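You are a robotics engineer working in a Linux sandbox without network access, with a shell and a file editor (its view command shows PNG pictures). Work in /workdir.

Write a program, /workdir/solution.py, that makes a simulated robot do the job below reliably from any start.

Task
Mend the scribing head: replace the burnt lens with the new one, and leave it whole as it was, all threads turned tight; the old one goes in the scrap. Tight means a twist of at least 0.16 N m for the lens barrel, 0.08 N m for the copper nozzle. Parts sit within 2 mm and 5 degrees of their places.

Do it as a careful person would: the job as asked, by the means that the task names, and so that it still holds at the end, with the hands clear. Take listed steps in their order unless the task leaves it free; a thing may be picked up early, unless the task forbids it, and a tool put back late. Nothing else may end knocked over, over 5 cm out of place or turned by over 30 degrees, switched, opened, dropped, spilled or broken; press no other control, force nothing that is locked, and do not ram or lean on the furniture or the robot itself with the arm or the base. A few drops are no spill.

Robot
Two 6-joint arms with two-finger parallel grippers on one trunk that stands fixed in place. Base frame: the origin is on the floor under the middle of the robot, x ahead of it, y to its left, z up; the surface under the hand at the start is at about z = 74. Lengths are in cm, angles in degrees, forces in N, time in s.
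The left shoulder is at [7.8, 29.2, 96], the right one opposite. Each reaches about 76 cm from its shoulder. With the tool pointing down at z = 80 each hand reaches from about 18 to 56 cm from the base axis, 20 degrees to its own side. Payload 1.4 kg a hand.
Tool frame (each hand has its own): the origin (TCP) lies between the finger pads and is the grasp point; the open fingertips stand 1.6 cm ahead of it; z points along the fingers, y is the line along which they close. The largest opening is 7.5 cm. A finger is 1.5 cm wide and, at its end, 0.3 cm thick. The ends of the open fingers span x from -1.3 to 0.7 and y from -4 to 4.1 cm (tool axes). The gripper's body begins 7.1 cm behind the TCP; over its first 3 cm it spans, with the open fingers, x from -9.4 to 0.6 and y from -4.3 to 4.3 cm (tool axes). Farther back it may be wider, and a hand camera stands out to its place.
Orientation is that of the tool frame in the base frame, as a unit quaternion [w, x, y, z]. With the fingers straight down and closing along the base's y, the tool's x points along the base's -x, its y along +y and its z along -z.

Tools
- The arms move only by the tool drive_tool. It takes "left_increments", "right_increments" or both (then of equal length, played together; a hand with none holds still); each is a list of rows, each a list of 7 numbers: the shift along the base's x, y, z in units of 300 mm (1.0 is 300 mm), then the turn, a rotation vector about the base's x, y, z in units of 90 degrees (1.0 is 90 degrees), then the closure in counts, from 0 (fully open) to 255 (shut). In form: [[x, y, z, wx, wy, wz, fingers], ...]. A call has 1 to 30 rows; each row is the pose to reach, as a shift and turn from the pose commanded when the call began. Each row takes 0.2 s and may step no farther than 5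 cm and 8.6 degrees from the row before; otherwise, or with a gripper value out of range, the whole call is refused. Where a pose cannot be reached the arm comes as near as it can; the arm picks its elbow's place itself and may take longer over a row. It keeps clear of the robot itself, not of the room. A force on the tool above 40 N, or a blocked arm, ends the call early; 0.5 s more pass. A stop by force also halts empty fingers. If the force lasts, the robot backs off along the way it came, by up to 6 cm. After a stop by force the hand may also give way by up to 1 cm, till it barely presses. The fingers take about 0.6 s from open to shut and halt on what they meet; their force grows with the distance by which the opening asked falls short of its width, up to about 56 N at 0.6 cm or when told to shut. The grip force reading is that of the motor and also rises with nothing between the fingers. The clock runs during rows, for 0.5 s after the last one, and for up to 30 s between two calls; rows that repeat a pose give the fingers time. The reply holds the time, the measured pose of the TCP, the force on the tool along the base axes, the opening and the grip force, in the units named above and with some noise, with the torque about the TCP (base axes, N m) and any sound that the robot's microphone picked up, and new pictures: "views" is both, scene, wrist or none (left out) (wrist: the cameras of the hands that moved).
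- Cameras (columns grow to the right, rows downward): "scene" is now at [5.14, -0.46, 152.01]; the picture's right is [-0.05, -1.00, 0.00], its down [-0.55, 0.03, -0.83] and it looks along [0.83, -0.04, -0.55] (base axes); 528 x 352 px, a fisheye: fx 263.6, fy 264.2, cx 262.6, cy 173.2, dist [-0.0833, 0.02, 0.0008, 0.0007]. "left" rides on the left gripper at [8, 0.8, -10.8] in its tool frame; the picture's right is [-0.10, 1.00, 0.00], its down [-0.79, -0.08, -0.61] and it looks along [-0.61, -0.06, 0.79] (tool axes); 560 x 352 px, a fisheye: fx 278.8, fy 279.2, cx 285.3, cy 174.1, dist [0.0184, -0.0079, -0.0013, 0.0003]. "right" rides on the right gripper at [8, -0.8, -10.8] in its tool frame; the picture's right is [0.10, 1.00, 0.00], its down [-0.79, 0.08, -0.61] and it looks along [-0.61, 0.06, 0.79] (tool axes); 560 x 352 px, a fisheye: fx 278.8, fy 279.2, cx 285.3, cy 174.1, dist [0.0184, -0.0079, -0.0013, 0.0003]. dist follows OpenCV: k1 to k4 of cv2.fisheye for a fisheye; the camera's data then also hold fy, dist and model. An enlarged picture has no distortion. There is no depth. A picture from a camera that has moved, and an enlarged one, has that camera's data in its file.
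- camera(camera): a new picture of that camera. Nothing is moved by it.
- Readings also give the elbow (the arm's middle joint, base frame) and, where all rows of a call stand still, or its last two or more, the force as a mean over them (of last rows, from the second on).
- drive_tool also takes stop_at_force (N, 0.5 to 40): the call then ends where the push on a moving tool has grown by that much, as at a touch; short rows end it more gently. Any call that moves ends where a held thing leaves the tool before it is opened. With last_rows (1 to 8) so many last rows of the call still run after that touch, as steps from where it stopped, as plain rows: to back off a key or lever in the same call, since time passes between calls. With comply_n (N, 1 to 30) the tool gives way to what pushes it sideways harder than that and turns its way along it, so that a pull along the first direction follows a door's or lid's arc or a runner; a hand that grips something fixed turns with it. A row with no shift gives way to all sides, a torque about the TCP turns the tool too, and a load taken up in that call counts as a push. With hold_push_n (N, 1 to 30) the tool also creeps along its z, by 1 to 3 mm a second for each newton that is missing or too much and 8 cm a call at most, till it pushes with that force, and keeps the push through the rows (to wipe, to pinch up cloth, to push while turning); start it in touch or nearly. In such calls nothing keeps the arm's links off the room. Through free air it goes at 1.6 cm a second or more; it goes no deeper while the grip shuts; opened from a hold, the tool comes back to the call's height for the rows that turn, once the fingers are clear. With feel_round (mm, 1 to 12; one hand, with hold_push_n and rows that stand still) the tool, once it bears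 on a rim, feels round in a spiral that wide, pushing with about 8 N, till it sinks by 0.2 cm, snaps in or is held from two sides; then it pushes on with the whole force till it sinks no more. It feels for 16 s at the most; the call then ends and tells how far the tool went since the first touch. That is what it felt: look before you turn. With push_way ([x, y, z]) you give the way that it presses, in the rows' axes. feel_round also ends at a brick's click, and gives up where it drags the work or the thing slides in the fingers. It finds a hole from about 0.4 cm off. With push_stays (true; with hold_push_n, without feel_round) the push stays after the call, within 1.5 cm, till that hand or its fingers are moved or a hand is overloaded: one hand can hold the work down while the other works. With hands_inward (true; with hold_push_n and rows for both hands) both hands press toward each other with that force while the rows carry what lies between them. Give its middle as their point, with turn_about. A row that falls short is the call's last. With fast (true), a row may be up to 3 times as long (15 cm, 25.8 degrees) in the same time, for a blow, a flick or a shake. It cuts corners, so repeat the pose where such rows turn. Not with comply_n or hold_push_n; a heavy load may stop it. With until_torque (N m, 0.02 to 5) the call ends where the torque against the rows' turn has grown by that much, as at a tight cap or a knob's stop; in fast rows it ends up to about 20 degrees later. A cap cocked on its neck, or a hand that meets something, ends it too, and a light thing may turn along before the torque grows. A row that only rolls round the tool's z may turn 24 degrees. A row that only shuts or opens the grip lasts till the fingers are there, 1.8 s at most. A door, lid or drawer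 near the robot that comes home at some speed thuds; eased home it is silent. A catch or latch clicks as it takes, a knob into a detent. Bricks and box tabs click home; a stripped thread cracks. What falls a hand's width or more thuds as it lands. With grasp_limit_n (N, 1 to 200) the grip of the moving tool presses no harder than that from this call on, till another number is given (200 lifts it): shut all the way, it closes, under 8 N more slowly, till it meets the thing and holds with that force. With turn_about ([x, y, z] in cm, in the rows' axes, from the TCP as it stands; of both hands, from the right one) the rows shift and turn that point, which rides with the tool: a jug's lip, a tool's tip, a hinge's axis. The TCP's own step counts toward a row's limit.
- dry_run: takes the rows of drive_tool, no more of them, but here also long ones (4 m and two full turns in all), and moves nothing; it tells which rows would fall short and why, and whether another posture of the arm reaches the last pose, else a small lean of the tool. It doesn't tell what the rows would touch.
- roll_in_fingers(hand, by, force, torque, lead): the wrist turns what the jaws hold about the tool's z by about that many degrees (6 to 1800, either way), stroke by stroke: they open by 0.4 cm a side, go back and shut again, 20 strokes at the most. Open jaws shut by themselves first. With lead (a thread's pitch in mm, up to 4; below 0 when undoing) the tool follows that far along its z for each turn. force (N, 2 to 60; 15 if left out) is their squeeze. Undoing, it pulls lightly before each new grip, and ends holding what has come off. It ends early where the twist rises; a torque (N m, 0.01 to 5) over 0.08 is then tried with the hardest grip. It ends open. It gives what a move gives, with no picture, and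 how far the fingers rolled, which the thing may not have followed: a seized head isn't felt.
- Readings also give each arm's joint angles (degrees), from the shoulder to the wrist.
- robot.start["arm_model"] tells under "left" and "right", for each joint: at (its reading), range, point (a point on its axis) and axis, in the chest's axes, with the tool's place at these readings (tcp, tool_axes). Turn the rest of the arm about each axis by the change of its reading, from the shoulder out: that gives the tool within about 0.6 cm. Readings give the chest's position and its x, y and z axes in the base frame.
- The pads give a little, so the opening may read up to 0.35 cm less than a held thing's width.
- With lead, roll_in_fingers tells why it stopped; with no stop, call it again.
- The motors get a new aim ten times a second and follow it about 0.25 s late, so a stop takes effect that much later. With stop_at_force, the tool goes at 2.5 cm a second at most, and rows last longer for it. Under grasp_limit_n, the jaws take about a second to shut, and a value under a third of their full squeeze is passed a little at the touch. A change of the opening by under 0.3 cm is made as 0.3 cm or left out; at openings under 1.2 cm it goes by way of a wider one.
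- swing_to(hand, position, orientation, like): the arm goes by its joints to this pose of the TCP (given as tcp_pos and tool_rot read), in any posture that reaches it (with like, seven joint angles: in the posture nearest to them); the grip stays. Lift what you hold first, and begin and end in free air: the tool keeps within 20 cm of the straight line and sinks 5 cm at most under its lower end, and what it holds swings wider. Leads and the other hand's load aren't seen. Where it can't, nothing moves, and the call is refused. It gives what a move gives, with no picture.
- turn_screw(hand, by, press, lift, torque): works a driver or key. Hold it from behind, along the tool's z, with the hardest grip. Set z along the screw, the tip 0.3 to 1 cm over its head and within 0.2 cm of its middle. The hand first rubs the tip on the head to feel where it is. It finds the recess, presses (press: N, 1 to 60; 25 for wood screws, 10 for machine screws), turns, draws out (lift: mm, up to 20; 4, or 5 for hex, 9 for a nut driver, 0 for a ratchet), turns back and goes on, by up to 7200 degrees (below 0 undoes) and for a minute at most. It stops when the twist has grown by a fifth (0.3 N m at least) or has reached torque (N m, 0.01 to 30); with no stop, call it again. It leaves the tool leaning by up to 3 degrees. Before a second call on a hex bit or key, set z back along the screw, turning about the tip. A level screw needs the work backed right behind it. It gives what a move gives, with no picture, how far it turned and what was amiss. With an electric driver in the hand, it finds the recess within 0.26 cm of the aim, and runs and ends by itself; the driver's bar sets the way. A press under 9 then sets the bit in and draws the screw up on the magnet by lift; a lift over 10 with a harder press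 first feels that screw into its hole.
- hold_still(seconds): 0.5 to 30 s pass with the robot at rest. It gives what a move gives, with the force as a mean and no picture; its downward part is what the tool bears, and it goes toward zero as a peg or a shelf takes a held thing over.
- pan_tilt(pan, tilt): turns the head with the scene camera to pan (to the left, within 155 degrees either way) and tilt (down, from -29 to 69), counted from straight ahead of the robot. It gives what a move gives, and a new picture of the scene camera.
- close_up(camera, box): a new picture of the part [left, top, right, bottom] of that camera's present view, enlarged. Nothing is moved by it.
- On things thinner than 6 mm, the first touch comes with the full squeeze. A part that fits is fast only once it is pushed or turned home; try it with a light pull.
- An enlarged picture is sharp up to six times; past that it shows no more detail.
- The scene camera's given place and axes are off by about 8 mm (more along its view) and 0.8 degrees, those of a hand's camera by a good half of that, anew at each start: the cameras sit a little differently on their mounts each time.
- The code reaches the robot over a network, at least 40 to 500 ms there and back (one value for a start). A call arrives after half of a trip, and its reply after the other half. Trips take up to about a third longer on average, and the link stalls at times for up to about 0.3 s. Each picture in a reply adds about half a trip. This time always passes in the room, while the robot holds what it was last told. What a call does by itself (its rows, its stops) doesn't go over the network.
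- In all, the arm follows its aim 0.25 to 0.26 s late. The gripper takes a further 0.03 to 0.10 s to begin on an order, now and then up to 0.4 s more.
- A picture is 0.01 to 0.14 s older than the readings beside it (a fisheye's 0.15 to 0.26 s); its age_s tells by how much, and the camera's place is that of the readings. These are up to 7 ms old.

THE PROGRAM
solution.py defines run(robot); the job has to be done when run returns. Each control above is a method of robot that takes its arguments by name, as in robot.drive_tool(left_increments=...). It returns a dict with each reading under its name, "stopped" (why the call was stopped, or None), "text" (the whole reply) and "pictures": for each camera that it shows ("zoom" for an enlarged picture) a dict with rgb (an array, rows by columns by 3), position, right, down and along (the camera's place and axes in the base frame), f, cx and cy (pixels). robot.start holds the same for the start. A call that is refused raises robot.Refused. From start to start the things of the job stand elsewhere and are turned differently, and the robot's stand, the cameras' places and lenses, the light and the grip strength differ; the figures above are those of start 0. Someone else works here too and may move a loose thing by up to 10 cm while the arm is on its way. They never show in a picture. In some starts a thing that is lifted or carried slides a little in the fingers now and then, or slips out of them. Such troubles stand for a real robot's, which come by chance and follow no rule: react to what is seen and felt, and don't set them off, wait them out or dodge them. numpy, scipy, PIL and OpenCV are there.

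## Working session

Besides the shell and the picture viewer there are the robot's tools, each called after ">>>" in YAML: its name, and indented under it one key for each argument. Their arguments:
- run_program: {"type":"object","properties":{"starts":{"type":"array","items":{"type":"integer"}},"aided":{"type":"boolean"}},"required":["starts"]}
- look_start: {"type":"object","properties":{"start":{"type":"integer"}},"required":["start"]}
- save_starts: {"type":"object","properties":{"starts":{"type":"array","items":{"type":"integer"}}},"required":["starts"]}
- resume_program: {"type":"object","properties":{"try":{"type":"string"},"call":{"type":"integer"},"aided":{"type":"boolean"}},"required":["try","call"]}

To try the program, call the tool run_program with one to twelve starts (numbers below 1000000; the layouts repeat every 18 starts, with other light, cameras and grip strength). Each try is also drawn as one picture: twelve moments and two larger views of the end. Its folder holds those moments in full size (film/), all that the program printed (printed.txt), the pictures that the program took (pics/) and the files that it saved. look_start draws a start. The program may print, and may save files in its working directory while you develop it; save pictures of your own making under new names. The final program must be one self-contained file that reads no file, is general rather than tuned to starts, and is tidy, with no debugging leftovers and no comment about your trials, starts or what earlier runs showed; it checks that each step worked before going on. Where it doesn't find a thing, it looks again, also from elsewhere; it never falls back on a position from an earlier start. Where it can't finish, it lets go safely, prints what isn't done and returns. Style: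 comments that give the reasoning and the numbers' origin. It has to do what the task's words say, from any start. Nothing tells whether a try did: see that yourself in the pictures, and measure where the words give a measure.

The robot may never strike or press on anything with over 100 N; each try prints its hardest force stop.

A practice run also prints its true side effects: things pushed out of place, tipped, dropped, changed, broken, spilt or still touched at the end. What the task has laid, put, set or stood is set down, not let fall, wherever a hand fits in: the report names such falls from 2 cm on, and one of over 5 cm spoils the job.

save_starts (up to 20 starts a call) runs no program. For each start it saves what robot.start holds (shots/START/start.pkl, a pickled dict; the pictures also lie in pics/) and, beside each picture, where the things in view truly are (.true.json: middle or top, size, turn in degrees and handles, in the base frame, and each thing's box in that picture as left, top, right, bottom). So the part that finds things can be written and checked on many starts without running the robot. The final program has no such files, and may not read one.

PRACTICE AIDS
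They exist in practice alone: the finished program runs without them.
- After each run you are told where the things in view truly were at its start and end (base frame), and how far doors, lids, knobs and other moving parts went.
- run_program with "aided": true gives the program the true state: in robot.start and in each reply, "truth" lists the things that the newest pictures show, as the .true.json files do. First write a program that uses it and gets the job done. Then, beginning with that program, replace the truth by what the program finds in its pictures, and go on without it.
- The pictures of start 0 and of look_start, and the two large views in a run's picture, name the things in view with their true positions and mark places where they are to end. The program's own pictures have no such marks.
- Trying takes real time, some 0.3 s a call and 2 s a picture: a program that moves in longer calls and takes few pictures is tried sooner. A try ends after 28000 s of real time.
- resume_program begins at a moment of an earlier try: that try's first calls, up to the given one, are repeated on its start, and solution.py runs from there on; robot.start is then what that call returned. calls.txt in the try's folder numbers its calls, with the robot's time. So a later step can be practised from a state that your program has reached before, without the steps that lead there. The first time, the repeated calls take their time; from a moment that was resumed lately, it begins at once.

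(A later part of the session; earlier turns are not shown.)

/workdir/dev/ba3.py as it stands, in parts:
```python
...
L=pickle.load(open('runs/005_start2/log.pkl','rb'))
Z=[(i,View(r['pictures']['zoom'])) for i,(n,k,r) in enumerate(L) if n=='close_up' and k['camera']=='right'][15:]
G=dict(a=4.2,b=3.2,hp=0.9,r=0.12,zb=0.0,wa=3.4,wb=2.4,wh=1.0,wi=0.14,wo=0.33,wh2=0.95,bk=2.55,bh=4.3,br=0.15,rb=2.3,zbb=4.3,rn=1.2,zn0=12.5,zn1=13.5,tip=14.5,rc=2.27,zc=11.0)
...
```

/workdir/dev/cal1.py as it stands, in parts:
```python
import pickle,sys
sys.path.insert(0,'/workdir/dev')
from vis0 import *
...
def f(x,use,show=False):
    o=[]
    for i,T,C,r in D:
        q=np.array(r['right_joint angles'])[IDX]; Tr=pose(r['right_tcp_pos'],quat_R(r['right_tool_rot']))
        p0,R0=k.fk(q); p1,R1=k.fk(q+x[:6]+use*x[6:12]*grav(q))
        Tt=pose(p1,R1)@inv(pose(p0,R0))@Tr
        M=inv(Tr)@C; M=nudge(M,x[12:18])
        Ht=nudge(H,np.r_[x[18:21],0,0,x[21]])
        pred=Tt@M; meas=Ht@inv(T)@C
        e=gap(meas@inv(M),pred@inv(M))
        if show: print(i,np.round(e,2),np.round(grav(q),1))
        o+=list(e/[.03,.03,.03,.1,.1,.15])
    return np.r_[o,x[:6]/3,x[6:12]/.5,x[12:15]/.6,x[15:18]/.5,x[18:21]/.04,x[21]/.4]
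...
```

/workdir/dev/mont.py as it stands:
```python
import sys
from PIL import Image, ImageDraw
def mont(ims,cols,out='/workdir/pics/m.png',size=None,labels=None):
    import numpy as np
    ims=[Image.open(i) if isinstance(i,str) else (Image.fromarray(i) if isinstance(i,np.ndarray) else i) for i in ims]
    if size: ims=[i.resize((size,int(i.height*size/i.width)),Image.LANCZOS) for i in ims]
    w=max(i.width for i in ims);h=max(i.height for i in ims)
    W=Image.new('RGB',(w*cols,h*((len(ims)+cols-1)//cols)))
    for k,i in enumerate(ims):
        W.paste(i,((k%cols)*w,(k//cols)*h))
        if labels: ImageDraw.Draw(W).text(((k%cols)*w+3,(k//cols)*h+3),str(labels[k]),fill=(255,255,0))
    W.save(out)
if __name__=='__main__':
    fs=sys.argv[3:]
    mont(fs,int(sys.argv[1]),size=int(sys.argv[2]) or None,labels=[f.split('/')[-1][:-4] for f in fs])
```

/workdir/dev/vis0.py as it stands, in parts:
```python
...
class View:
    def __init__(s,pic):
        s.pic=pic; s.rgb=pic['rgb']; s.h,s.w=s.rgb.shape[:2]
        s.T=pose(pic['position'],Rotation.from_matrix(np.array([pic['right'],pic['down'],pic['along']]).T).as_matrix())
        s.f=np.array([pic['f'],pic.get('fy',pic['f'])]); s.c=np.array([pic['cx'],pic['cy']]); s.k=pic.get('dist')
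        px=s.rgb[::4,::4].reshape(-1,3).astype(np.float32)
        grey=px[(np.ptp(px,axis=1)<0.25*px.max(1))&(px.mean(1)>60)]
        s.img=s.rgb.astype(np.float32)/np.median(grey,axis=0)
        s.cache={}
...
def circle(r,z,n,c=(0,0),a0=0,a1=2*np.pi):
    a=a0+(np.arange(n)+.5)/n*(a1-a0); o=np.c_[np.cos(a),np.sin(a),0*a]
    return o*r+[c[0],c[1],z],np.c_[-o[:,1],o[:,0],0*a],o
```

```bash
mkdir -p /workdir/src; cd /workdir; cat > src/a_geometry.py <<'EOF'
import cv2
import numpy as np
from scipy import ndimage
from scipy.spatial.transform import Rotation

UP = np.array([0.0, 0.0, 1.0])
BENCH = 74.0                # height of the bench top, from the task


class Trouble(Exception):
    """A step that could not be done, with the reason in words."""


# ---------------------------------------------------------------- geometry
# Lengths are in cm and angles in degrees; a pose is a 4 x 4 matrix.

def unit(v):
    v = np.asarray(v, float)
    return v / np.maximum(np.linalg.norm(v, axis=-1, keepdims=True), 1e-12)


def norm(v):
    return float(np.linalg.norm(v))


def rot(v):
    return Rotation.from_rotvec(np.array(v, float), degrees=True).as_matrix()


def rotvec(R):
    return Rotation.from_matrix(R).as_rotvec(degrees=True)


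def pose(p=(0, 0, 0), R=np.eye(3)):
    T = np.eye(4)
    T[:3, :3], T[:3, 3] = R, p
    return T


def inv(T):
    return pose(-T[:3, :3].T @ T[:3, 3], T[:3, :3].T)


def apply(T, P):
    return np.asarray(P, float) @ T[:3, :3].T + T[:3, 3]


def nudge(T, d):
    """T shifted by d[:3] and turned about its own origin by the rotation vector d[3:]."""
    return pose(T[:3, 3] + d[:3], rot(d[3:]) @ T[:3, :3])


def gap(A, B):
    """The nudge that takes B to A."""
    return np.r_[A[:3, 3] - B[:3, 3], rotvec(A[:3, :3] @ B[:3, :3].T)]


def lifted(T, height):
    return pose(UP * height) @ T


def spin(angle, z=0.0):
    """A turn about a part's own axis, and a step along it."""
    return pose(UP * z, rot(UP * angle))


def standing(xy, yaw=0.0, z=BENCH):
    return pose([xy[0], xy[1], z], rot(UP * yaw))


def yaw_of(T):
    return float(np.degrees(np.arctan2(T[1, 0], T[0, 0])))


def angle_between(a, b):
    return float(np.degrees(np.arccos(np.clip(unit(a) @ unit(b), -1, 1))))


def wrap(angle, period=360.0):
    return (angle + period / 2) % period - period / 2


def tool_pose(point, heading, lean=0.0):
    """Fingers down at `point`, the camera looking along `heading`, the tips swung forward by `lean`."""
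    return pose(point, rot(UP * heading) @ rot([0, 180 - lean, 0]))


def heading_of(T):
    return float(np.degrees(np.arctan2(-T[0, 1], T[1, 1])))


def line(A, B, step=1.0, turn=4.0):
    """Poses on the straight way from A to B, without A."""
    d = gap(B, A)
    n = int(max(1, np.ceil(norm(d[:3]) / step), np.ceil(norm(d[3:]) / turn)))
    return [nudge(A, d * i / n) for i in range(1, n + 1)]


EOF
cat > src/b_view.py <<'EOF'
# ---------------------------------------------------------------- pictures

# Mixes of red, green and blue in which a material stands out from what lies beside it.
SHADES = {
    "dark": (-1 / 3, -1 / 3, -1 / 3), "light": (1 / 3, 1 / 3, 1 / 3), "white": (0, 0.3, 0.7),
    "copper": (1, -0.3, -0.7), "brass": (0.6, 0.4, -1), "red": (1, -0.5, -0.5), "blue": (-1, 0, 1),
}


class View:
    """A picture with its camera. Colours are divided by the bench's grey, which takes out light and cast."""

    def __init__(self, picture):
        self.rgb = picture["rgb"]
        self.size = np.array(self.rgb.shape[1::-1])
        axes = np.array([picture["right"], picture["down"], picture["along"]]).T
        self.given = pose(picture["position"], Rotation.from_matrix(axes).as_matrix())
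        self.T = self.given
        self.focal = np.array([picture["f"], picture.get("fy", picture["f"])])
        self.centre = np.array([picture["cx"], picture["cy"]])
        self.fisheye = np.r_[np.array(picture["dist"])[::-1], 1.0] if picture.get("model") == "fisheye" else None
        pixels = self.rgb[::4, ::4].reshape(-1, 3).astype(np.float32)
        level = pixels.mean(1)
        grey = (np.ptp(pixels, axis=1) < 0.25 * pixels.max(1)) & (level > 0.5 * np.percentile(level, 90))
        self.image = self.rgb / np.median(pixels[grey] if grey.any() else pixels + 1, axis=0)
        self.covers = []        # convex sets of points that hide what lies behind them
        self._shades = {}

    @property
    def eye(self):
        return self.T[:3, 3]

    def pix(self, P):
        c = apply(inv(self.T), np.atleast_2d(P))
        if self.fisheye is None:
            return c[:, :2] / np.maximum(c[:, 2:], 0.1) * self.focal + self.centre
        r = np.maximum(np.hypot(c[:, 0], c[:, 1]), 1e-9)
        a = np.arctan2(r, c[:, 2])
        return c[:, :2] * (a * np.polyval(self.fisheye, a * a) / r)[:, None] * self.focal + self.centre

    def rays(self, uv):
        m = (np.atleast_2d(uv) - self.centre) / self.focal
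        if self.fisheye is not None:
            a = r = np.maximum(np.hypot(m[:, 0], m[:, 1]), 1e-9)
            for _ in range(8):
                a = r / np.polyval(self.fisheye, a * a)
            m = m * (np.tan(np.minimum(a, 1.5)) / r)[:, None]
        return unit(np.c_[m, np.ones(len(m))]) @ self.T[:3, :3].T

    def onto(self, uv, z):
        """Where the rays of these pixels meet the level z."""
        rays = self.rays(uv)
        return self.eye + rays * ((z - self.eye[2]) / np.minimum(rays[:, 2:], -0.02))

    def scale(self, point):
        """Pixels to the centimetre at this point."""
        across = unit(np.cross(self.T[:3, 1], point - self.eye))
        return 10 * norm(np.diff(self.pix([point, point + 0.1 * across]), axis=0))

    def inside(self, uv, border=3):
        return ((uv > border) & (uv < self.size - 1 - border)).all(-1)

    def shade(self, name, blur=0.8):
        if (name, blur) not in self._shades:
            self._shades[name, blur] = cv2.GaussianBlur(self.image @ np.float32(SHADES[name]), (0, 0), blur)
        return self._shades[name, blur]

    def behind(self, uv, solids, border=3.0):
        """Which pixels fall on the outline of one of these convex sets of points, or near it."""
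        hidden = np.zeros(len(uv), bool)
        for solid in solids:
            corners = cv2.convexHull(self.pix(solid).astype(np.float32))[:, 0].astype(float)
            sides = unit(np.roll(corners, -1, 0) - corners)
            normals = np.c_[sides[:, 1], -sides[:, 0]]
            normals *= np.sign(((corners - corners.mean(0)) * normals).sum(1))[:, None]
            hidden |= (uv @ normals.T - (corners * normals).sum(1)).max(1) < border
        return hidden


def sample(image, uv):
    return ndimage.map_coordinates(image, [uv[..., 1], uv[..., 0]], order=1, mode="nearest")


# ---------------------------------------------------------------- fitting outlines to pictures
# An outline is a table with a row for each point on a part's visible edges: the point, the edge's
# direction, the way out of the material, and the index of the shade that falls off there.

def edge(shade, points, along, out):
    along, out = np.broadcast_to(along, points.shape), np.broadcast_to(out, points.shape)
    return np.c_[points, along, out, np.full(len(points), list(SHADES).index(shade))]


def arc(shade, radius, z, count, middle=0.0, half=np.pi, centre=(0, 0), side=1):
    a = middle + half * (2 * (np.arange(count) + 0.5) / count - 1)
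    out = np.c_[np.cos(a), np.sin(a), np.zeros(count)]
    return edge(shade, out * radius + [*centre, z], np.cross(UP, out), side * out)


def bevel(shade, eye, start, end, out, radius, count):
    """The silhouette of a rounded edge whose axis runs from start to end."""
    points = start + np.linspace(0.06, 0.94, count)[:, None] * (end - start)
    along = unit(end - start)
    normal = unit(np.cross(along, points - eye))
    normal *= np.sign(normal @ out)[:, None]
    return edge(shade, points + radius * normal, along, normal)


def placed(T, edges):
    edges = np.vstack(edges)
    return np.c_[apply(T, edges[:, :3]), edges[:, 3:6] @ T[:3, :3].T, edges[:, 6:9] @ T[:3, :3].T, edges[:, 9]]


def unhidden(view, edges, solids):
    uv = view.pix(edges[:, :3])
    return edges[view.inside(uv) & ~view.behind(uv, solids)]


def in_picture(view, edges):
    """The pixels of an outline, and its outward normals there."""
    uv = view.pix(edges[:, :3])
    along = unit(view.pix(edges[:, :3] + 0.01 * edges[:, 3:6]) - uv)
    normal = np.c_[along[:, 1], -along[:, 0]]
    out = view.pix(edges[:, :3] + 0.01 * edges[:, 6:9]) - uv
    return uv, normal * np.sign((out * normal).sum(1))[:, None]


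def find_edges(view, edges, reach):
    """How far along each normal, within `reach` pixels, the shade falls most steeply, and whether it does."""
    uv, normal = in_picture(view, edges)
    steps = np.arange(-np.ceil(reach) - 1.5, np.ceil(reach) + 1.6, 0.5)
    profile = np.zeros((len(uv), len(steps)))
    for index, shade in enumerate(SHADES):
        rows = edges[:, 9] == index
        if rows.any():
            profile[rows] = sample(view.shade(shade), uv[rows, None] + steps[:, None] * normal[rows, None])
    fall, steps = profile[:, :-2] - profile[:, 2:], steps[1:-1]
    peak = (fall[:, 1:-1] >= fall[:, :-2]) & (fall[:, 1:-1] >= fall[:, 2:])
    # Near edges are favoured, and beyond a clear step more contrast counts for nothing.
    merit = np.minimum(fall[:, 1:-1], 0.12) * peak * np.exp(-0.5 * (steps[1:-1] / reach) ** 2)
    k, rows = merit.argmax(1) + 1, np.arange(len(uv))
    before, at, after = fall[rows, k - 1], fall[rows, k], fall[rows, k + 1]
    offset = steps[k] + 0.25 * np.clip((before - after) / np.minimum(before + after - 2 * at, -1e-6), -1, 1)
    return uv, normal, offset, merit.max(1) > 0.02      # 2 % of the bench's grey is above the grain


class Fit:
    """A part's pose in a view; `share` of its outline was found there, `doubt` is the pose's covariance."""

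    def __init__(self, T, share=0.0, doubt=None):
        self.T, self.share, self.doubt = T, share, doubt


def refine(view, outline, T, slack, reach, prior=None):
    """Pull outline(view, T) on to the picture's edges. `slack` is how far the pose may well lie from
    `prior` (shift and turn, in the base's axes), `reach` how far off the outline may be at first (cm)."""
    prior = T if prior is None else prior
    stiffness = np.diag(1 / np.square(slack))
    reach = max(3.0, reach * view.scale(T[:3, 3]))
    for reach in [*np.geomspace(reach, 3.0, 5), 2.5, 2.5]:
        edges = outline(view, T)
        if len(edges) < 12:
            return Fit(T)
        uv, normal, offset, found = find_edges(view, edges, reach)
        pull = np.stack([((view.pix(edges[:, :3] + 0.01 * e) - uv) * normal).sum(1) / 0.01 for e in np.eye(3)], 1)
        J = np.c_[pull, np.radians(np.cross(edges[:, :3] - T[:3, 3], pull))]
        step, strayed = np.zeros(6), gap(T, prior)
        for width in np.geomspace(reach, max(1.5, reach / 2.5), 4):
            # Neighbouring points err alike, so each counts as good to a quarter of the width only.
            miss = offset - J @ step
            weight = found / (1 + (2 * miss / width) ** 2) ** 2 / (width / 2) ** 2
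            information = J.T @ (J * weight[:, None]) + stiffness
            step = np.linalg.solve(information, J.T @ (weight * offset) - stiffness @ strayed)
        T = nudge(T, step)
    return Fit(T, float(np.mean(found & (np.abs(offset - J @ step) < 1.5))), np.linalg.inv(information))


def search(view, outline, guesses, reach):
    """Slide each guess's outline over the picture by up to `reach` cm; the pose that suits the edges best."""
    best, best_score, slopes = guesses[0], -np.inf, {}
    for T in guesses:
        edges = outline(view, T)
        if len(edges) < 12:
            continue
        edges = edges[::max(1, len(edges) // 80)]
        middle = edges[:, :3].mean(0)
        uv, normal = in_picture(view, edges)
        span = reach * view.scale(middle)
        stride = int(np.clip(span / 22, 2, 5))
        count = int(span // stride)
        shifts = stride * np.mgrid[-count:count + 1, -count:count + 1].reshape(2, -1).T
        score = np.zeros(len(shifts))
        for index in np.unique(edges[:, 9]).astype(int):
            if (index, stride) not in slopes:
                slopes[index, stride] = np.gradient(view.shade(list(SHADES)[index], 0.7 * stride))
            down, right = slopes[index, stride]
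            rows = edges[:, 9] == index
            at = np.clip(np.round(uv[rows]).astype(int)[:, None] + shifts, 0, view.size - 1)
            gx, gy = right[at[..., 1], at[..., 0]], down[at[..., 1], at[..., 0]]
            fall = -(gx * normal[rows, :1] + gy * normal[rows, 1:])
            # Edges that run another way count for little; a step of 20 % of the grey is a full one.
            score += np.clip(2 * fall - np.hypot(gx, gy), 0, 0.11 / stride).sum(0) * stride / len(edges)
        if score.max() > best_score:
            ray = view.rays(view.pix(middle) + shifts[score.argmax()])[0]
            best_score, best = score.max(), pose(view.eye + ray * norm(middle - view.eye) - middle) @ T
    return best


EOF
cat > src/c_parts.py <<'EOF'
# ---------------------------------------------------------------- the parts
# Dimensions were measured in enlarged hand-camera pictures. Each part's frame has its origin in the
# middle of its underside and z along its axis.

PLATE = np.array([4.2, 3.2, 0.83])      # half length, half width and height of the head's foot plate
WASHERS = [(x, y) for x in (3.4, -3.4) for y in (2.4, -2.4)]
BLOCK, BLOCK_TOP = 2.5, 4.2             # half width and top of the block on the plate
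BARREL_FOOT = 4.3                       # the tight barrel's rim above the bench
BARREL_R, BARREL_SHOULDER = 2.32, 6.88  # its knurled wall: radius and height
NOZZLE_R, NOZZLE_FOOT, NOZZLE_SHOULDER, NOZZLE_TIP = 1.215, 8.22, 9.15, 10.2    # above the barrel's rim
RING_R, RING_H = 1.75, 1.8


def cylinder(T, radius, bottom, top):
    return apply(T, np.vstack([arc("dark", radius, z, 16)[:, :3] for z in (bottom, top)]))


def cuboid(T, half_x, half_y, bottom, top):
    return apply(T, [(x, y, z) for x in (half_x, -half_x) for y in (half_y, -half_y) for z in (bottom, top)])


def facing(view, T, radius):
    """The eye in the part's frame, its bearing, and half the angle of a cylinder's wall that it sees."""
    eye = apply(inv(T), view.eye)
    return eye, np.arctan2(eye[1], eye[0]), np.arccos(min(0.95, radius / max(norm(eye[:2]), 1e-6)))


def base_outline(view, T, above=()):
    """The dark plate against the bench, and its washers. `above` are the solids that stand on the block."""
    eye, r = apply(inv(T), view.eye), 0.12
    plate, block = [], []
    for out in np.array([(1, 0, 0), (-1, 0, 0), (0, 1, 0), (0, -1, 0)], float):
        along = np.cross(UP, out)
        middle, half = out * (PLATE - r), along * (PLATE - r)
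        middle = middle + UP * (r - 0.03 if (eye - middle) @ out > 0 else PLATE[2] - r)
        plate.append(bevel("dark", eye, middle - half, middle + half, out, r, 24))
        middle, half = out * (BLOCK - r) + UP * (BLOCK_TOP - r), along * (BLOCK - r)
        if (eye - middle) @ out < 0:
            block.append(bevel("dark", eye, middle - half, middle + half, out, r, 16))
    for centre in WASHERS:
        plate += [arc("dark", 0.164, 1.02, 8, centre=centre), arc("light", 0.34, 0.99, 12, centre=centre)]
    covers = [*view.covers, *above]
    return np.vstack([unhidden(view, placed(T, plate), [cuboid(T, BLOCK, BLOCK, PLATE[2], BLOCK_TOP), *covers]),
                      unhidden(view, placed(T, block), [cuboid(T, *PLATE[:2], 0, PLATE[2]), *covers])])


def barrel_solids(T):
    return [cylinder(T, BARREL_R, 0, BARREL_SHOULDER), cylinder(T, NOZZLE_R, BARREL_SHOULDER, NOZZLE_TIP - 0.5)]


def nozzle_outline(view, T):
    """The copper nozzle, in the barrel's frame."""
    eye, bearing, half = facing(view, T, NOZZLE_R)
    edges = [arc("copper", NOZZLE_R, NOZZLE_FOOT, 24, bearing, half), arc("dark", 0.075, NOZZLE_TIP, 6)]
    # The shoulder's far rim shows except where the cone stands before it.
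    cone = apply(T, np.vstack([arc("dark", 0.18, NOZZLE_TIP, 8)[:, :3], arc("dark", 0.8, NOZZLE_SHOULDER, 8)[:, :3]]))
    rim = unhidden(view, placed(T, [arc("copper", NOZZLE_R, NOZZLE_SHOULDER, 24, bearing + np.pi, np.pi - half)]), [cone])
    return unhidden(view, np.vstack([placed(T, edges), rim]), view.covers)


def barrel_outline(view, T, rim=True):
    """Grey metal hardly shows against the bench: what does is the nozzle, the step from the wall to the
    bright cone, and the rim where the dark base lies behind it."""
    eye, bearing, half = facing(view, T, BARREL_R)
    edges = [arc("dark", BARREL_R, BARREL_SHOULDER, 20, bearing, 0.8)]
    if rim:
        edges.append(arc("light", BARREL_R, 0, 30, bearing, 0.9 * half))
    return np.vstack([nozzle_outline(view, T), unhidden(view, placed(T, edges), view.covers)])


def head_outline(view, T):
    """The whole head with the barrel screwed on."""
    barrel = T @ spin(0, BARREL_FOOT)
    return np.vstack([base_outline(view, T, barrel_solids(barrel)), barrel_outline(view, barrel)])


EOF
cat > src/d_arm.py <<'EOF'
# ---------------------------------------------------------------- the arms

JOINTS = [0, 1, 3, 4, 5, 6]     # of the seven angles in the readings, the third never moves
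OPEN, TIP = 7.5, 1.6            # widest opening, and the fingertips ahead of the TCP


def finger_solids(opening):
    """The two fingers and the slide that they run on, as the hand's camera sees them (tool frame)."""
    fingers = []
    for side in (1, -1):
        for shape in ([(0.6, 0, TIP), (-0.6, 0, TIP), (0.6, 0.32, TIP), (0.7, 1.0, -1.2), (0.7, 0, -1.2), (-2.6, 0, -1.2)],
                      [(0.7, 1.0, -1.2), (0.7, 0, -1.2), (-2.6, 0, -1.2), (0.7, 2.9, -6.8), (0.7, 0, -6.8), (-6.5, 0, -6.8)]):
            fingers.append((np.array(shape) + [0, opening / 2, 0]) * [1, side, 1])
    return [*fingers, cuboid(pose([-4.3, 0, 0]), 5.0, 6.0, -9.0, -6.6)]


class Arm:
    """One arm. Its readings are off by degrees, so it carries a model of that error, which every sight of
    the head improves. All poses that go in and out are true ones by that model."""

    # Doubt about each joint's reading: a fixed offset, a drift over 60 degrees of travel, and the sag
    # under the arm's weight (degrees per N m).
    DOUBT = np.r_[0.7, 2.0, 2.5, 2.5, 2.0, 3.5, [0.4] * 6, 0.01, 0.15, 0.3, 1.0, 1.0, 0.01]

    def __init__(self, robot, side):
        self.robot, self.side = robot, side
        start = robot.start
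        model, chest = start["arm_model"][side], pose(start["chest position"], np.array(start["chest axes"]).T)
        self.zero = np.array(model["at"])[JOINTS]
        self.limits = np.array(model["range"])[JOINTS]
        self.points = apply(chest, np.array(model["point"])[JOINTS])
        self.axes = unit(np.array(model["axis"])[JOINTS] @ chest[:3, :3].T)
        self.tool = chest @ pose(model["tcp"], Rotation.from_matrix(np.array(model["tool_axes"]).T).as_matrix())
        self.shoulder = self.points[0]
        self.errors = np.zeros(len(self.DOUBT))
        self.sightings = []
        self.take(start)
        self.command = self.read
        self.closure = 0
        self.mount = inv(self.read) @ View(start["pictures"][side]).given    # the camera as the robot places it
        self.mount_error = np.zeros(3)

    # -- kinematics

    def chain(self, angles):
        """For rows of joint angles: the tool's poses, and each joint's point and axis."""
        angles = np.atleast_2d(angles)
        R, t = np.tile(np.eye(3), (len(angles), 1, 1)), np.zeros((len(angles), 3))
        points, axes = [], []
        for point, axis, angle in zip(self.points, self.axes, (angles - self.zero).T):
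            points.append(R @ point + t)
            axes.append(R @ axis)
            R = R @ rot(angle[:, None] * axis)
            t = points[-1] - R @ point
        T = np.tile(np.eye(4), (len(angles), 1, 1))
        T[:, :3, :3], T[:, :3, 3] = R, t
        return T @ self.tool, np.stack(points, 1), np.stack(axes, 1)

    def misreading(self, angles, errors):
        """True minus read joint angles."""
        T, points, axes = self.chain(angles)
        # Rough link masses (kg) suffice: the sag per N m is fitted.
        links = [(1.4, points[:, 1:3].mean(1)), (1.0, points[:, 2:4].mean(1)), (0.45, points[:, 3:5].mean(1)),
                 (0.4, points[:, 5]), (0.7, (T @ [-4, 0, -8, 1])[:, :3])]
        weight = np.stack([sum(mass * 0.098 * (np.cross(UP, centre - points[:, j]) * axes[:, j]).sum(1)
                               for mass, centre in links[max(0, j - 1):]) for j in range(6)], 1)
        usual = np.array([0, 30, 90, 60, 90, 0]), np.array([0, 8, 5, 0, 0, 0])     # a working posture, its torques
        return errors[:6] + errors[6:12] * (angles - usual[0]) / 60 + errors[12:18] * (weight - usual[1])

    def correction(self, angles, errors):
        """What takes a read pose to the true one."""
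        angles = np.atleast_2d(angles)
        return self.chain(angles + self.misreading(angles, errors))[0] @ np.linalg.inv(self.chain(angles)[0])

    def solve(self, poses):
        """The joint readings at which the tool truly has these poses, and their room to the joints' ends."""
        poses = np.array(poses).reshape(-1, 4, 4)
        way = poses[:, :3, 3] - 16 * poses[:, :3, 2] - 4 * poses[:, :3, 0] - self.shoulder      # to the wrist
        bearing = np.degrees(np.arctan2(way[:, 1], way[:, 0]))
        angles = np.tile([0.0, 30, 80, 60, 90, 0], (len(poses), 1))
        angles[:, 0] = bearing * self.axes[0, 2]
        angles[:, 5] = wrap(bearing - np.degrees(np.arctan2(-poses[:, 0, 1], poses[:, 1, 1])))
        for _ in range(14):
            T, points, axes = self.chain(angles)
            # A radian of turn counts as much as 20 cm of way.
            turn = np.radians(rotvec(poses[:, :3, :3] @ T[:, :3, :3].transpose(0, 2, 1)))
            miss = np.c_[poses[:, :3, 3] - T[:, :3, 3], 20 * turn]
            J = np.concatenate([np.cross(axes, T[:, None, :3, 3] - points), 20 * axes], 2)
            step = np.degrees(np.linalg.solve(J @ J.transpose(0, 2, 1) + 0.5 * np.eye(6), J @ miss[..., None])[..., 0])
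            angles = angles + step * np.minimum(1, 25 / np.maximum(np.abs(step).max(1, keepdims=True), 1e-9))
        angles = angles - self.misreading(angles - self.misreading(angles, self.errors), self.errors)
        # The elbow is kept 12 degrees short of straight, where the arm would lose a direction.
        ends = self.limits + np.outer([0, 0, 1, 0, 0, 0], [22, 0])
        room = np.minimum(angles - ends[:, 0], ends[:, 1] - angles).min(1)
        return angles, np.where(np.linalg.norm(miss, axis=1) < 0.02, room, -90)

    # -- readings

    def take(self, reply):
        side = self.side
        w, x, y, z = reply[side + "_tool_rot"]
        self.read = pose(reply[side + "_tcp_pos"], Rotation.from_quat([x, y, z, w]).as_matrix())
        self.angles = np.array(reply[side + "_joint angles"])[JOINTS]
        self.opening = reply[side + "_opening"]
        self.force = np.array(reply.get(side + "_mean force", reply[side + "_contact_force"]))
        self.moment = np.array(reply[side + "_moment"])
        self.reply = reply

    @property
    def T(self):
        return self.correction(self.angles, self.errors)[0] @ self.read

    def bearing(self, point):
        return float(np.degrees(np.arctan2(*(np.asarray(point)[:2] - self.shoulder[:2])[::-1])))

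    def distance(self, point):
        return norm(np.asarray(point)[:2] - self.shoulder[:2])

    # -- moving

    def drive(self, angles, rest=1, **options):
        """Go through these rows of joint readings, and stay `rest` rows at the last. Returns why it was
        stopped early, if it was."""
        poses = list(self.chain(angles)[0])
        rows = [T for A, B in zip([self.command] + poses, poses) for T in line(A, B, 4.0, 8.0)]
        return self.send(rows + rows[-1:] * rest, **options)

    def send(self, rows, **options):
        for first in range(0, len(rows), 30):
            chunk = rows[first:first + 30]
            increments = [[*map(float, gap(T, self.command) / [30, 30, 30, 90, 90, 90]), self.closure] for T in chunk]
            self.take(self.robot.drive_tool(**{self.side + "_increments": increments}, views="none", **options))
            stopped = self.reply["stopped"] or ("out of reach" if "out of reach" in self.reply["text"] else None)
            # After a stop the robot commands the place where the hand has got to.
            self.command = self.read if stopped else chunk[-1]
            if stopped:
                return stopped
        return None

    def follow(self, poses, **options):
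        angles, room = self.solve(poses)
        if room.min() < 0:
            raise Trouble(f"a pose is out of the {self.side} arm's reach")
        return self.drive(angles, **options)

    def move(self, goal, step=1.0, **options):
        return self.follow(line(self.T, goal, step), **options)

    def open_to(self, width):
        self.closure = int(round(255 * (1 - width / OPEN)))
        self.send([self.command] * 3)

    def squeeze(self, force):
        self.closure = 255
        self.send([self.command] * 4, grasp_limit_n=force)

    # -- seeing

    def locate(self, view):
        """Put a view of this hand's camera where the camera truly is."""
        seen_from = pose(self.read[:3, :3] @ self.mount_error) @ view.given
        view.T = self.correction(self.angles, self.errors)[0] @ seen_from
        view.state = self.angles, seen_from
        view.covers = [apply(self.T, solid) for solid in finger_solids(self.opening)]
        return view

    def look(self, points, border=8):
        """An enlarged picture that holds these points."""
        wide = View(self.robot.start["pictures"][self.side])
        wide.T = self.T @ pose(self.mount_error) @ self.mount
        return self.locate(enlarge(self.robot, self.side, wide, points, border))


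def enlarge(robot, camera, wide, points, border):
    uv = np.clip(wide.pix(points), 0, wide.size)
    # A box under a sixth of the picture's width shows no more detail.
    half = np.clip(np.ptp(uv, axis=0).max() / 2 + border, wide.size[0] / 12, wide.size[1] / 2)
    middle = np.clip((uv.min(0) + uv.max(0)) / 2, half, wide.size - half)
    box = [int(v) for v in (*(middle - half), *(middle + half))]
    return View(robot.close_up(camera=camera, box=box)["pictures"]["zoom"])


EOF
cat > dev/tools.py <<'EOF'
import sys,pickle,glob,json
sys.path.insert(0,'/workdir/dev')
from mont import mont
for _f in sorted(glob.glob('/workdir/src/[a-y]_*.py')): exec(compile(open(_f).read(),_f,'exec'))
np.set_printoptions(suppress=True,linewidth=170,precision=2)
class Fake:
    def __init__(s,start): s.start=start
def draw(view,edges=None,solids=(),im=None,gamma=0.8):
    if im is None: im=(255*np.clip(view.image/1.9,0,1)**gamma).astype(np.uint8).copy()
    for so in solids: cv2.polylines(im,[cv2.convexHull(np.clip(view.pix(so),-3000,3000).astype(np.int32))],True,(255,255,0),1)
    if edges is not None and len(edges):
        uv,n,off,found=find_edges(view,edges,2.5)
        for u,o,f in zip(uv,off,found): cv2.circle(im,tuple(np.round(u).astype(int)),1,(0,255,0) if f and abs(o)<1.5 else (255,0,255),-1)
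    return im
def truths(n):
    d={}
    for c in ['scene','right','left']:
        for t in json.load(open(f'/workdir/shots/{n%18}/pics/000_{c}.true.json'))['things']: d[t['name']]=t
    return d
def replay(run):
    L=pickle.load(open(glob.glob(f'/workdir/runs/{run:03d}_*/log.pkl')[0],'rb')); return L
EOF
cat > dev/t1.py <<'EOF'
from tools import *
import time
L=replay(5); arm=Arm(Fake(L[0][2]),'right'); arm.mount_error=np.array([0.55,-0.24,-0.97])
H=standing([40.4,-15.5],-141); ims=[]
for i,(n,k,r) in enumerate(L):
    if 'right_tcp_pos' in r: arm.take(r)
    if n=='close_up' and k['camera']=='right' and (i>27 or i in(6,14)):
        v=arm.locate(View(r['pictures']['zoom'])); t0=time.time()
        T=H
        if i>27:
            B=search(v,lambda v,T:base_outline(v,T,barrel_solids(T@spin(0,BARREL_FOOT))),[H@spin(a) for a in range(-8,9,4)],3.0)
            N=search(v,nozzle_outline,[H@spin(0,BARREL_FOOT)],3.0)
            ax=apply(N,[0,0,9])-B[:3,3]; T=pose(B[:3,3],rot(np.degrees(np.cross(UP,unit(ax))))@B[:3,:3]) if len(nozzle_outline(v,N))>12 else B
            t1=time.time()
            f=refine(v,head_outline,T,[2,2,2,5,5,5],0.4); T=f.T
            print(i,gap(T,H),round(f.share,2),np.sqrt(np.diag(f.doubt)),round(t1-t0,2),round(time.time()-t1,2))
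        ims.append(draw(v,head_outline(v,T),v.covers))
mont([ims[k] for k in (0,1,4,10,12,13)],3)
t0=time.time(); a,room=arm.solve([tool_pose([40,-15,z],23) for z in np.linspace(75,100,300)]); print(time.time()-t0,a[::60],room[::60])
EOF
cd dev; python3 t1.py
```

```text
29 [-0.38 -0.77 -0.04 -1.34  2.29  4.03] 0.89 [0.   0.   0.03 0.03 0.05 0.06] 0.19 0.14
33 [-0.86 -0.95 -0.07 -1.54  2.87  3.75] 0.91 [0.   0.   0.02 0.03 0.03 0.06] 0.27 0.16
37 [-1.34 -0.74 -0.31 -1.46  3.65  3.77] 0.91 [0.   0.   0.02 0.03 0.03 0.06] 0.29 0.16
41 [-0.4  -0.79  0.01 -1.34  2.29  4.08] 0.89 [0.   0.   0.03 0.03 0.05 0.06] 0.17 0.14
45 [-0.22 -0.53 -0.06 -0.9   2.29  4.15] 0.89 [0.   0.   0.02 0.04 0.03 0.06] 0.17 0.14
49 [-0.42 -0.3  -0.26 -0.69  2.72  4.02] 0.92 [0.   0.   0.02 0.03 0.03 0.06] 0.29 0.18
53 [-0.19 -0.7  -0.07 -0.98  2.32  3.91] 0.83 [0.   0.   0.02 0.04 0.03 0.07] 0.22 0.14
57 [-0.33 -0.95 -0.02 -1.36  2.31  3.77] 0.89 [0.   0.   0.03 0.03 0.05 0.07] 0.17 0.13
61 [-0.31 -1.45 -0.09 -2.56  0.97  1.16] 0.62 [0.02 0.01 0.02 0.06 0.08 0.23] 0.11 0.13
65 [-0.58 -0.52 -0.32 -1.38  2.23  3.83] 0.87 [0.01 0.01 0.03 0.04 0.06 0.07] 0.2 0.15
69 [-0.11 -0.16 -0.41 -0.44  0.16  3.68] 0.63 [0.01 0.01 0.04 0.09 0.12 0.09] 0.15 0.14
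73 [ 0.37 -0.36 -1.02 -3.43  0.55  2.13] 0.71 [0.02 0.01 0.01 0.09 0.11 0.09] 0.18 0.14
0.12496280670166016 [[23.75 46.97 93.29 39.75 90.    0.74]
 [23.75 41.02 90.86 48.13 90.    0.74]
 [23.75 36.52 86.14 57.34 90.    0.74]
 [23.75 33.71 78.94 67.36 90.    0.74]
 [23.75 32.97 68.68 78.36 90.    0.74]] [48.25 39.87 30.66 20.64  9.64]
```

View /workdir/pics/m.png

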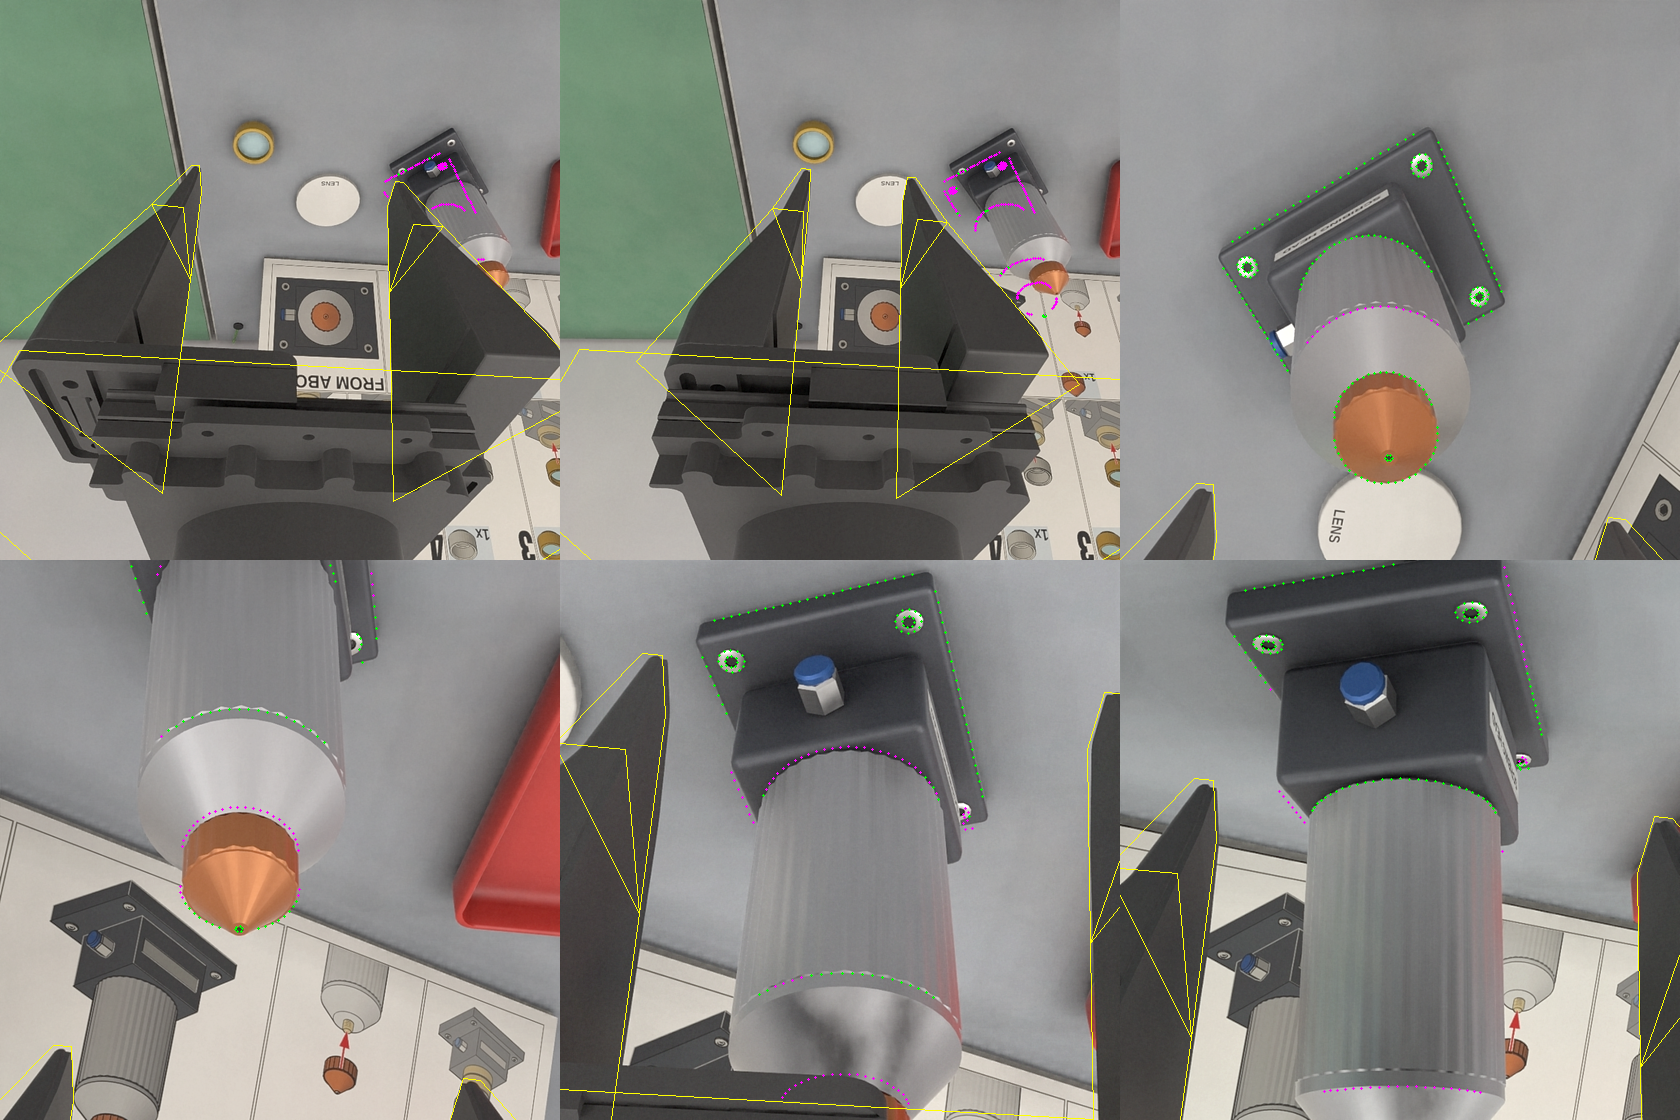

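```bash
cd /workdir/dev; cat > t2.py <<'EOF'
from tools import *
from scipy.optimize import least_squares
L=replay(5); arm=Arm(Fake(L[0][2]),'right'); arm.mount_error=np.array([0.55,-0.24,-0.97])
V=[]
for i,(n,k,r) in enumerate(L):
    if 'right_tcp_pos' in r: arm.take(r)
    if n=='close_up' and k['camera']=='right' and i<26:
        v=arm.locate(View(r['pictures']['zoom'])); V.append((v,arm.T,arm.opening))
from PIL import Image
ims=[]
for k in (1,2,4,5,7,8):
    v,T,op=V[k]; u=v.pix(apply(T,[0,(op/2)*(-1 if k%3==1 else 1),1.3]))[0].astype(int)
    im=draw(v,None,v.covers[:4],gamma=.5); im=np.pad(im,((100,100),(100,100),(0,0)))
    ims.append(cv2.resize(im[u[1]+100-50:u[1]+100+130,u[0]+100-90:u[0]+100+90],(540,540),interpolation=cv2.INTER_CUBIC))
mont(ims,3)
EOF
python3 t2.py
```

```text
(no output)
```

View /workdir/pics/m.png

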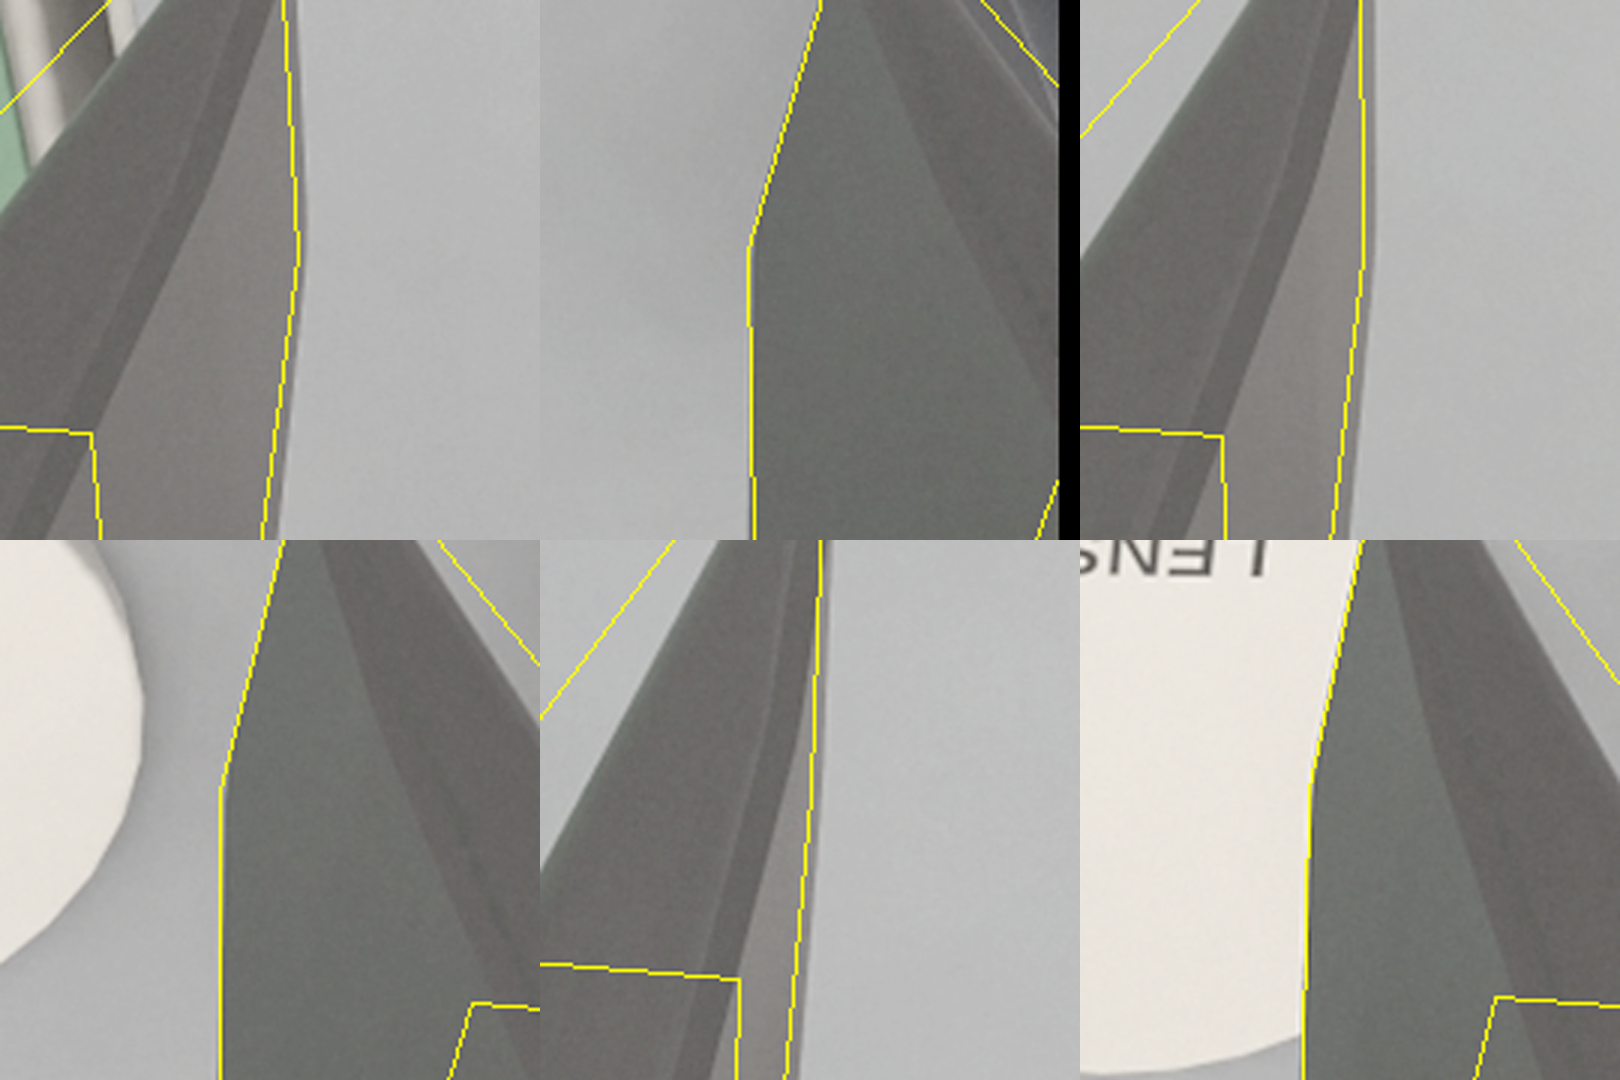

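```bash
cd /workdir/dev; cat > t3.py <<'EOF'
from tools import *
from scipy.optimize import least_squares
np.set_printoptions(precision=3)
L=replay(5); arm=Arm(Fake(L[0][2]),'right'); arm.mount_error=np.array([0.55,-0.24,-0.97])
V=[]
for i,(n,k,r) in enumerate(L):
    if 'right_tcp_pos' in r: arm.take(r)
    if n=='close_up' and k['camera']=='right' and i<22:
        v=arm.locate(View(r['pictures']['zoom'])); V.append((v,arm.T,arm.opening))
P0=np.array([(-4.5,0,-3.8),(-2.6,0,-1.2),(-0.6,0,1.6),(0.6,0,1.6),(0.6,0.28,1.6),(0.7,0.62,-0.75),(0.7,2.2,-5.0)])
def outl(P,op,T):
    E=[]
    for s in(1,-1):
        Q=(P+[0,op/2,0])*[1,s,1]
        for j,(n,out) in enumerate([(8,(0,-s,0)),(10,(0,-s,0)),(8,(0,-s,0)),(4,(1,0,1)),(12,(0,s,0)),(14,(0,s,0))]):
            pts=Q[j]+np.linspace(.2 if j==3 else .12,.8 if j==3 else .88,n)[:,None]*(Q[j+1]-Q[j])
            E.append(edge('dark',pts,unit(Q[j+1]-Q[j]),out))
    return placed(T,E)
P=P0.copy(); d=np.zeros(6)
for reach in (14,8,4,3):
    M=[]
    for v,T,op in V:
        uv,n,off,f=find_edges(v,outl(P,op,T@nudge(pose(),d)),reach); M.append((uv+off[:,None]*n,n,f&v.inside(uv)))
    def res(x):
        Q=P0+x[6:].reshape(-1,3); o=[]
        for (v,T,op),(q,n,f) in zip(V,M): o.append(((v.pix(outl(Q,op,T@nudge(pose(),x[:6]))[:,:3])-q)*n).sum(1)[f])
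        return np.concatenate(o+[x[6:]*1,x[3:6]*1,x[6+9+0:6+9+1]*100,x[6+9+2:6+9+3]*100])
    r=least_squares(res,np.r_[d,(P-P0).ravel()],loss='cauchy',f_scale=reach/5,max_nfev=15); d=r.x[:6]; P=P0+r.x[6:].reshape(-1,3)
    print(d,np.median(np.abs(r.fun)))
print(P)
mont([draw(v,outl(P,op,T@nudge(pose(),d))) for v,T,op in V[:6]],3)
EOF
python3 t3.py
```

```text
[-0.101  0.016  0.047  0.118  0.078 -0.189] 0.3399216083097876
[-0.131  0.02   0.057  0.219  0.059 -0.093] 0.36577067373789696
[-0.144  0.021  0.046  0.242  0.039 -0.06 ] 0.3126051676974908
[-0.143  0.02   0.038  0.232  0.032 -0.076] 0.28665804296884084
[[-4.934  0.227 -3.414]
 [-1.713 -0.012  0.122]
 [-0.39  -0.021  1.557]
 [ 0.6   -0.015  1.6  ]
 [ 0.655  0.259  1.732]
 [ 0.757  0.735 -1.204]
 [ 0.873  2.235 -4.965]]
```

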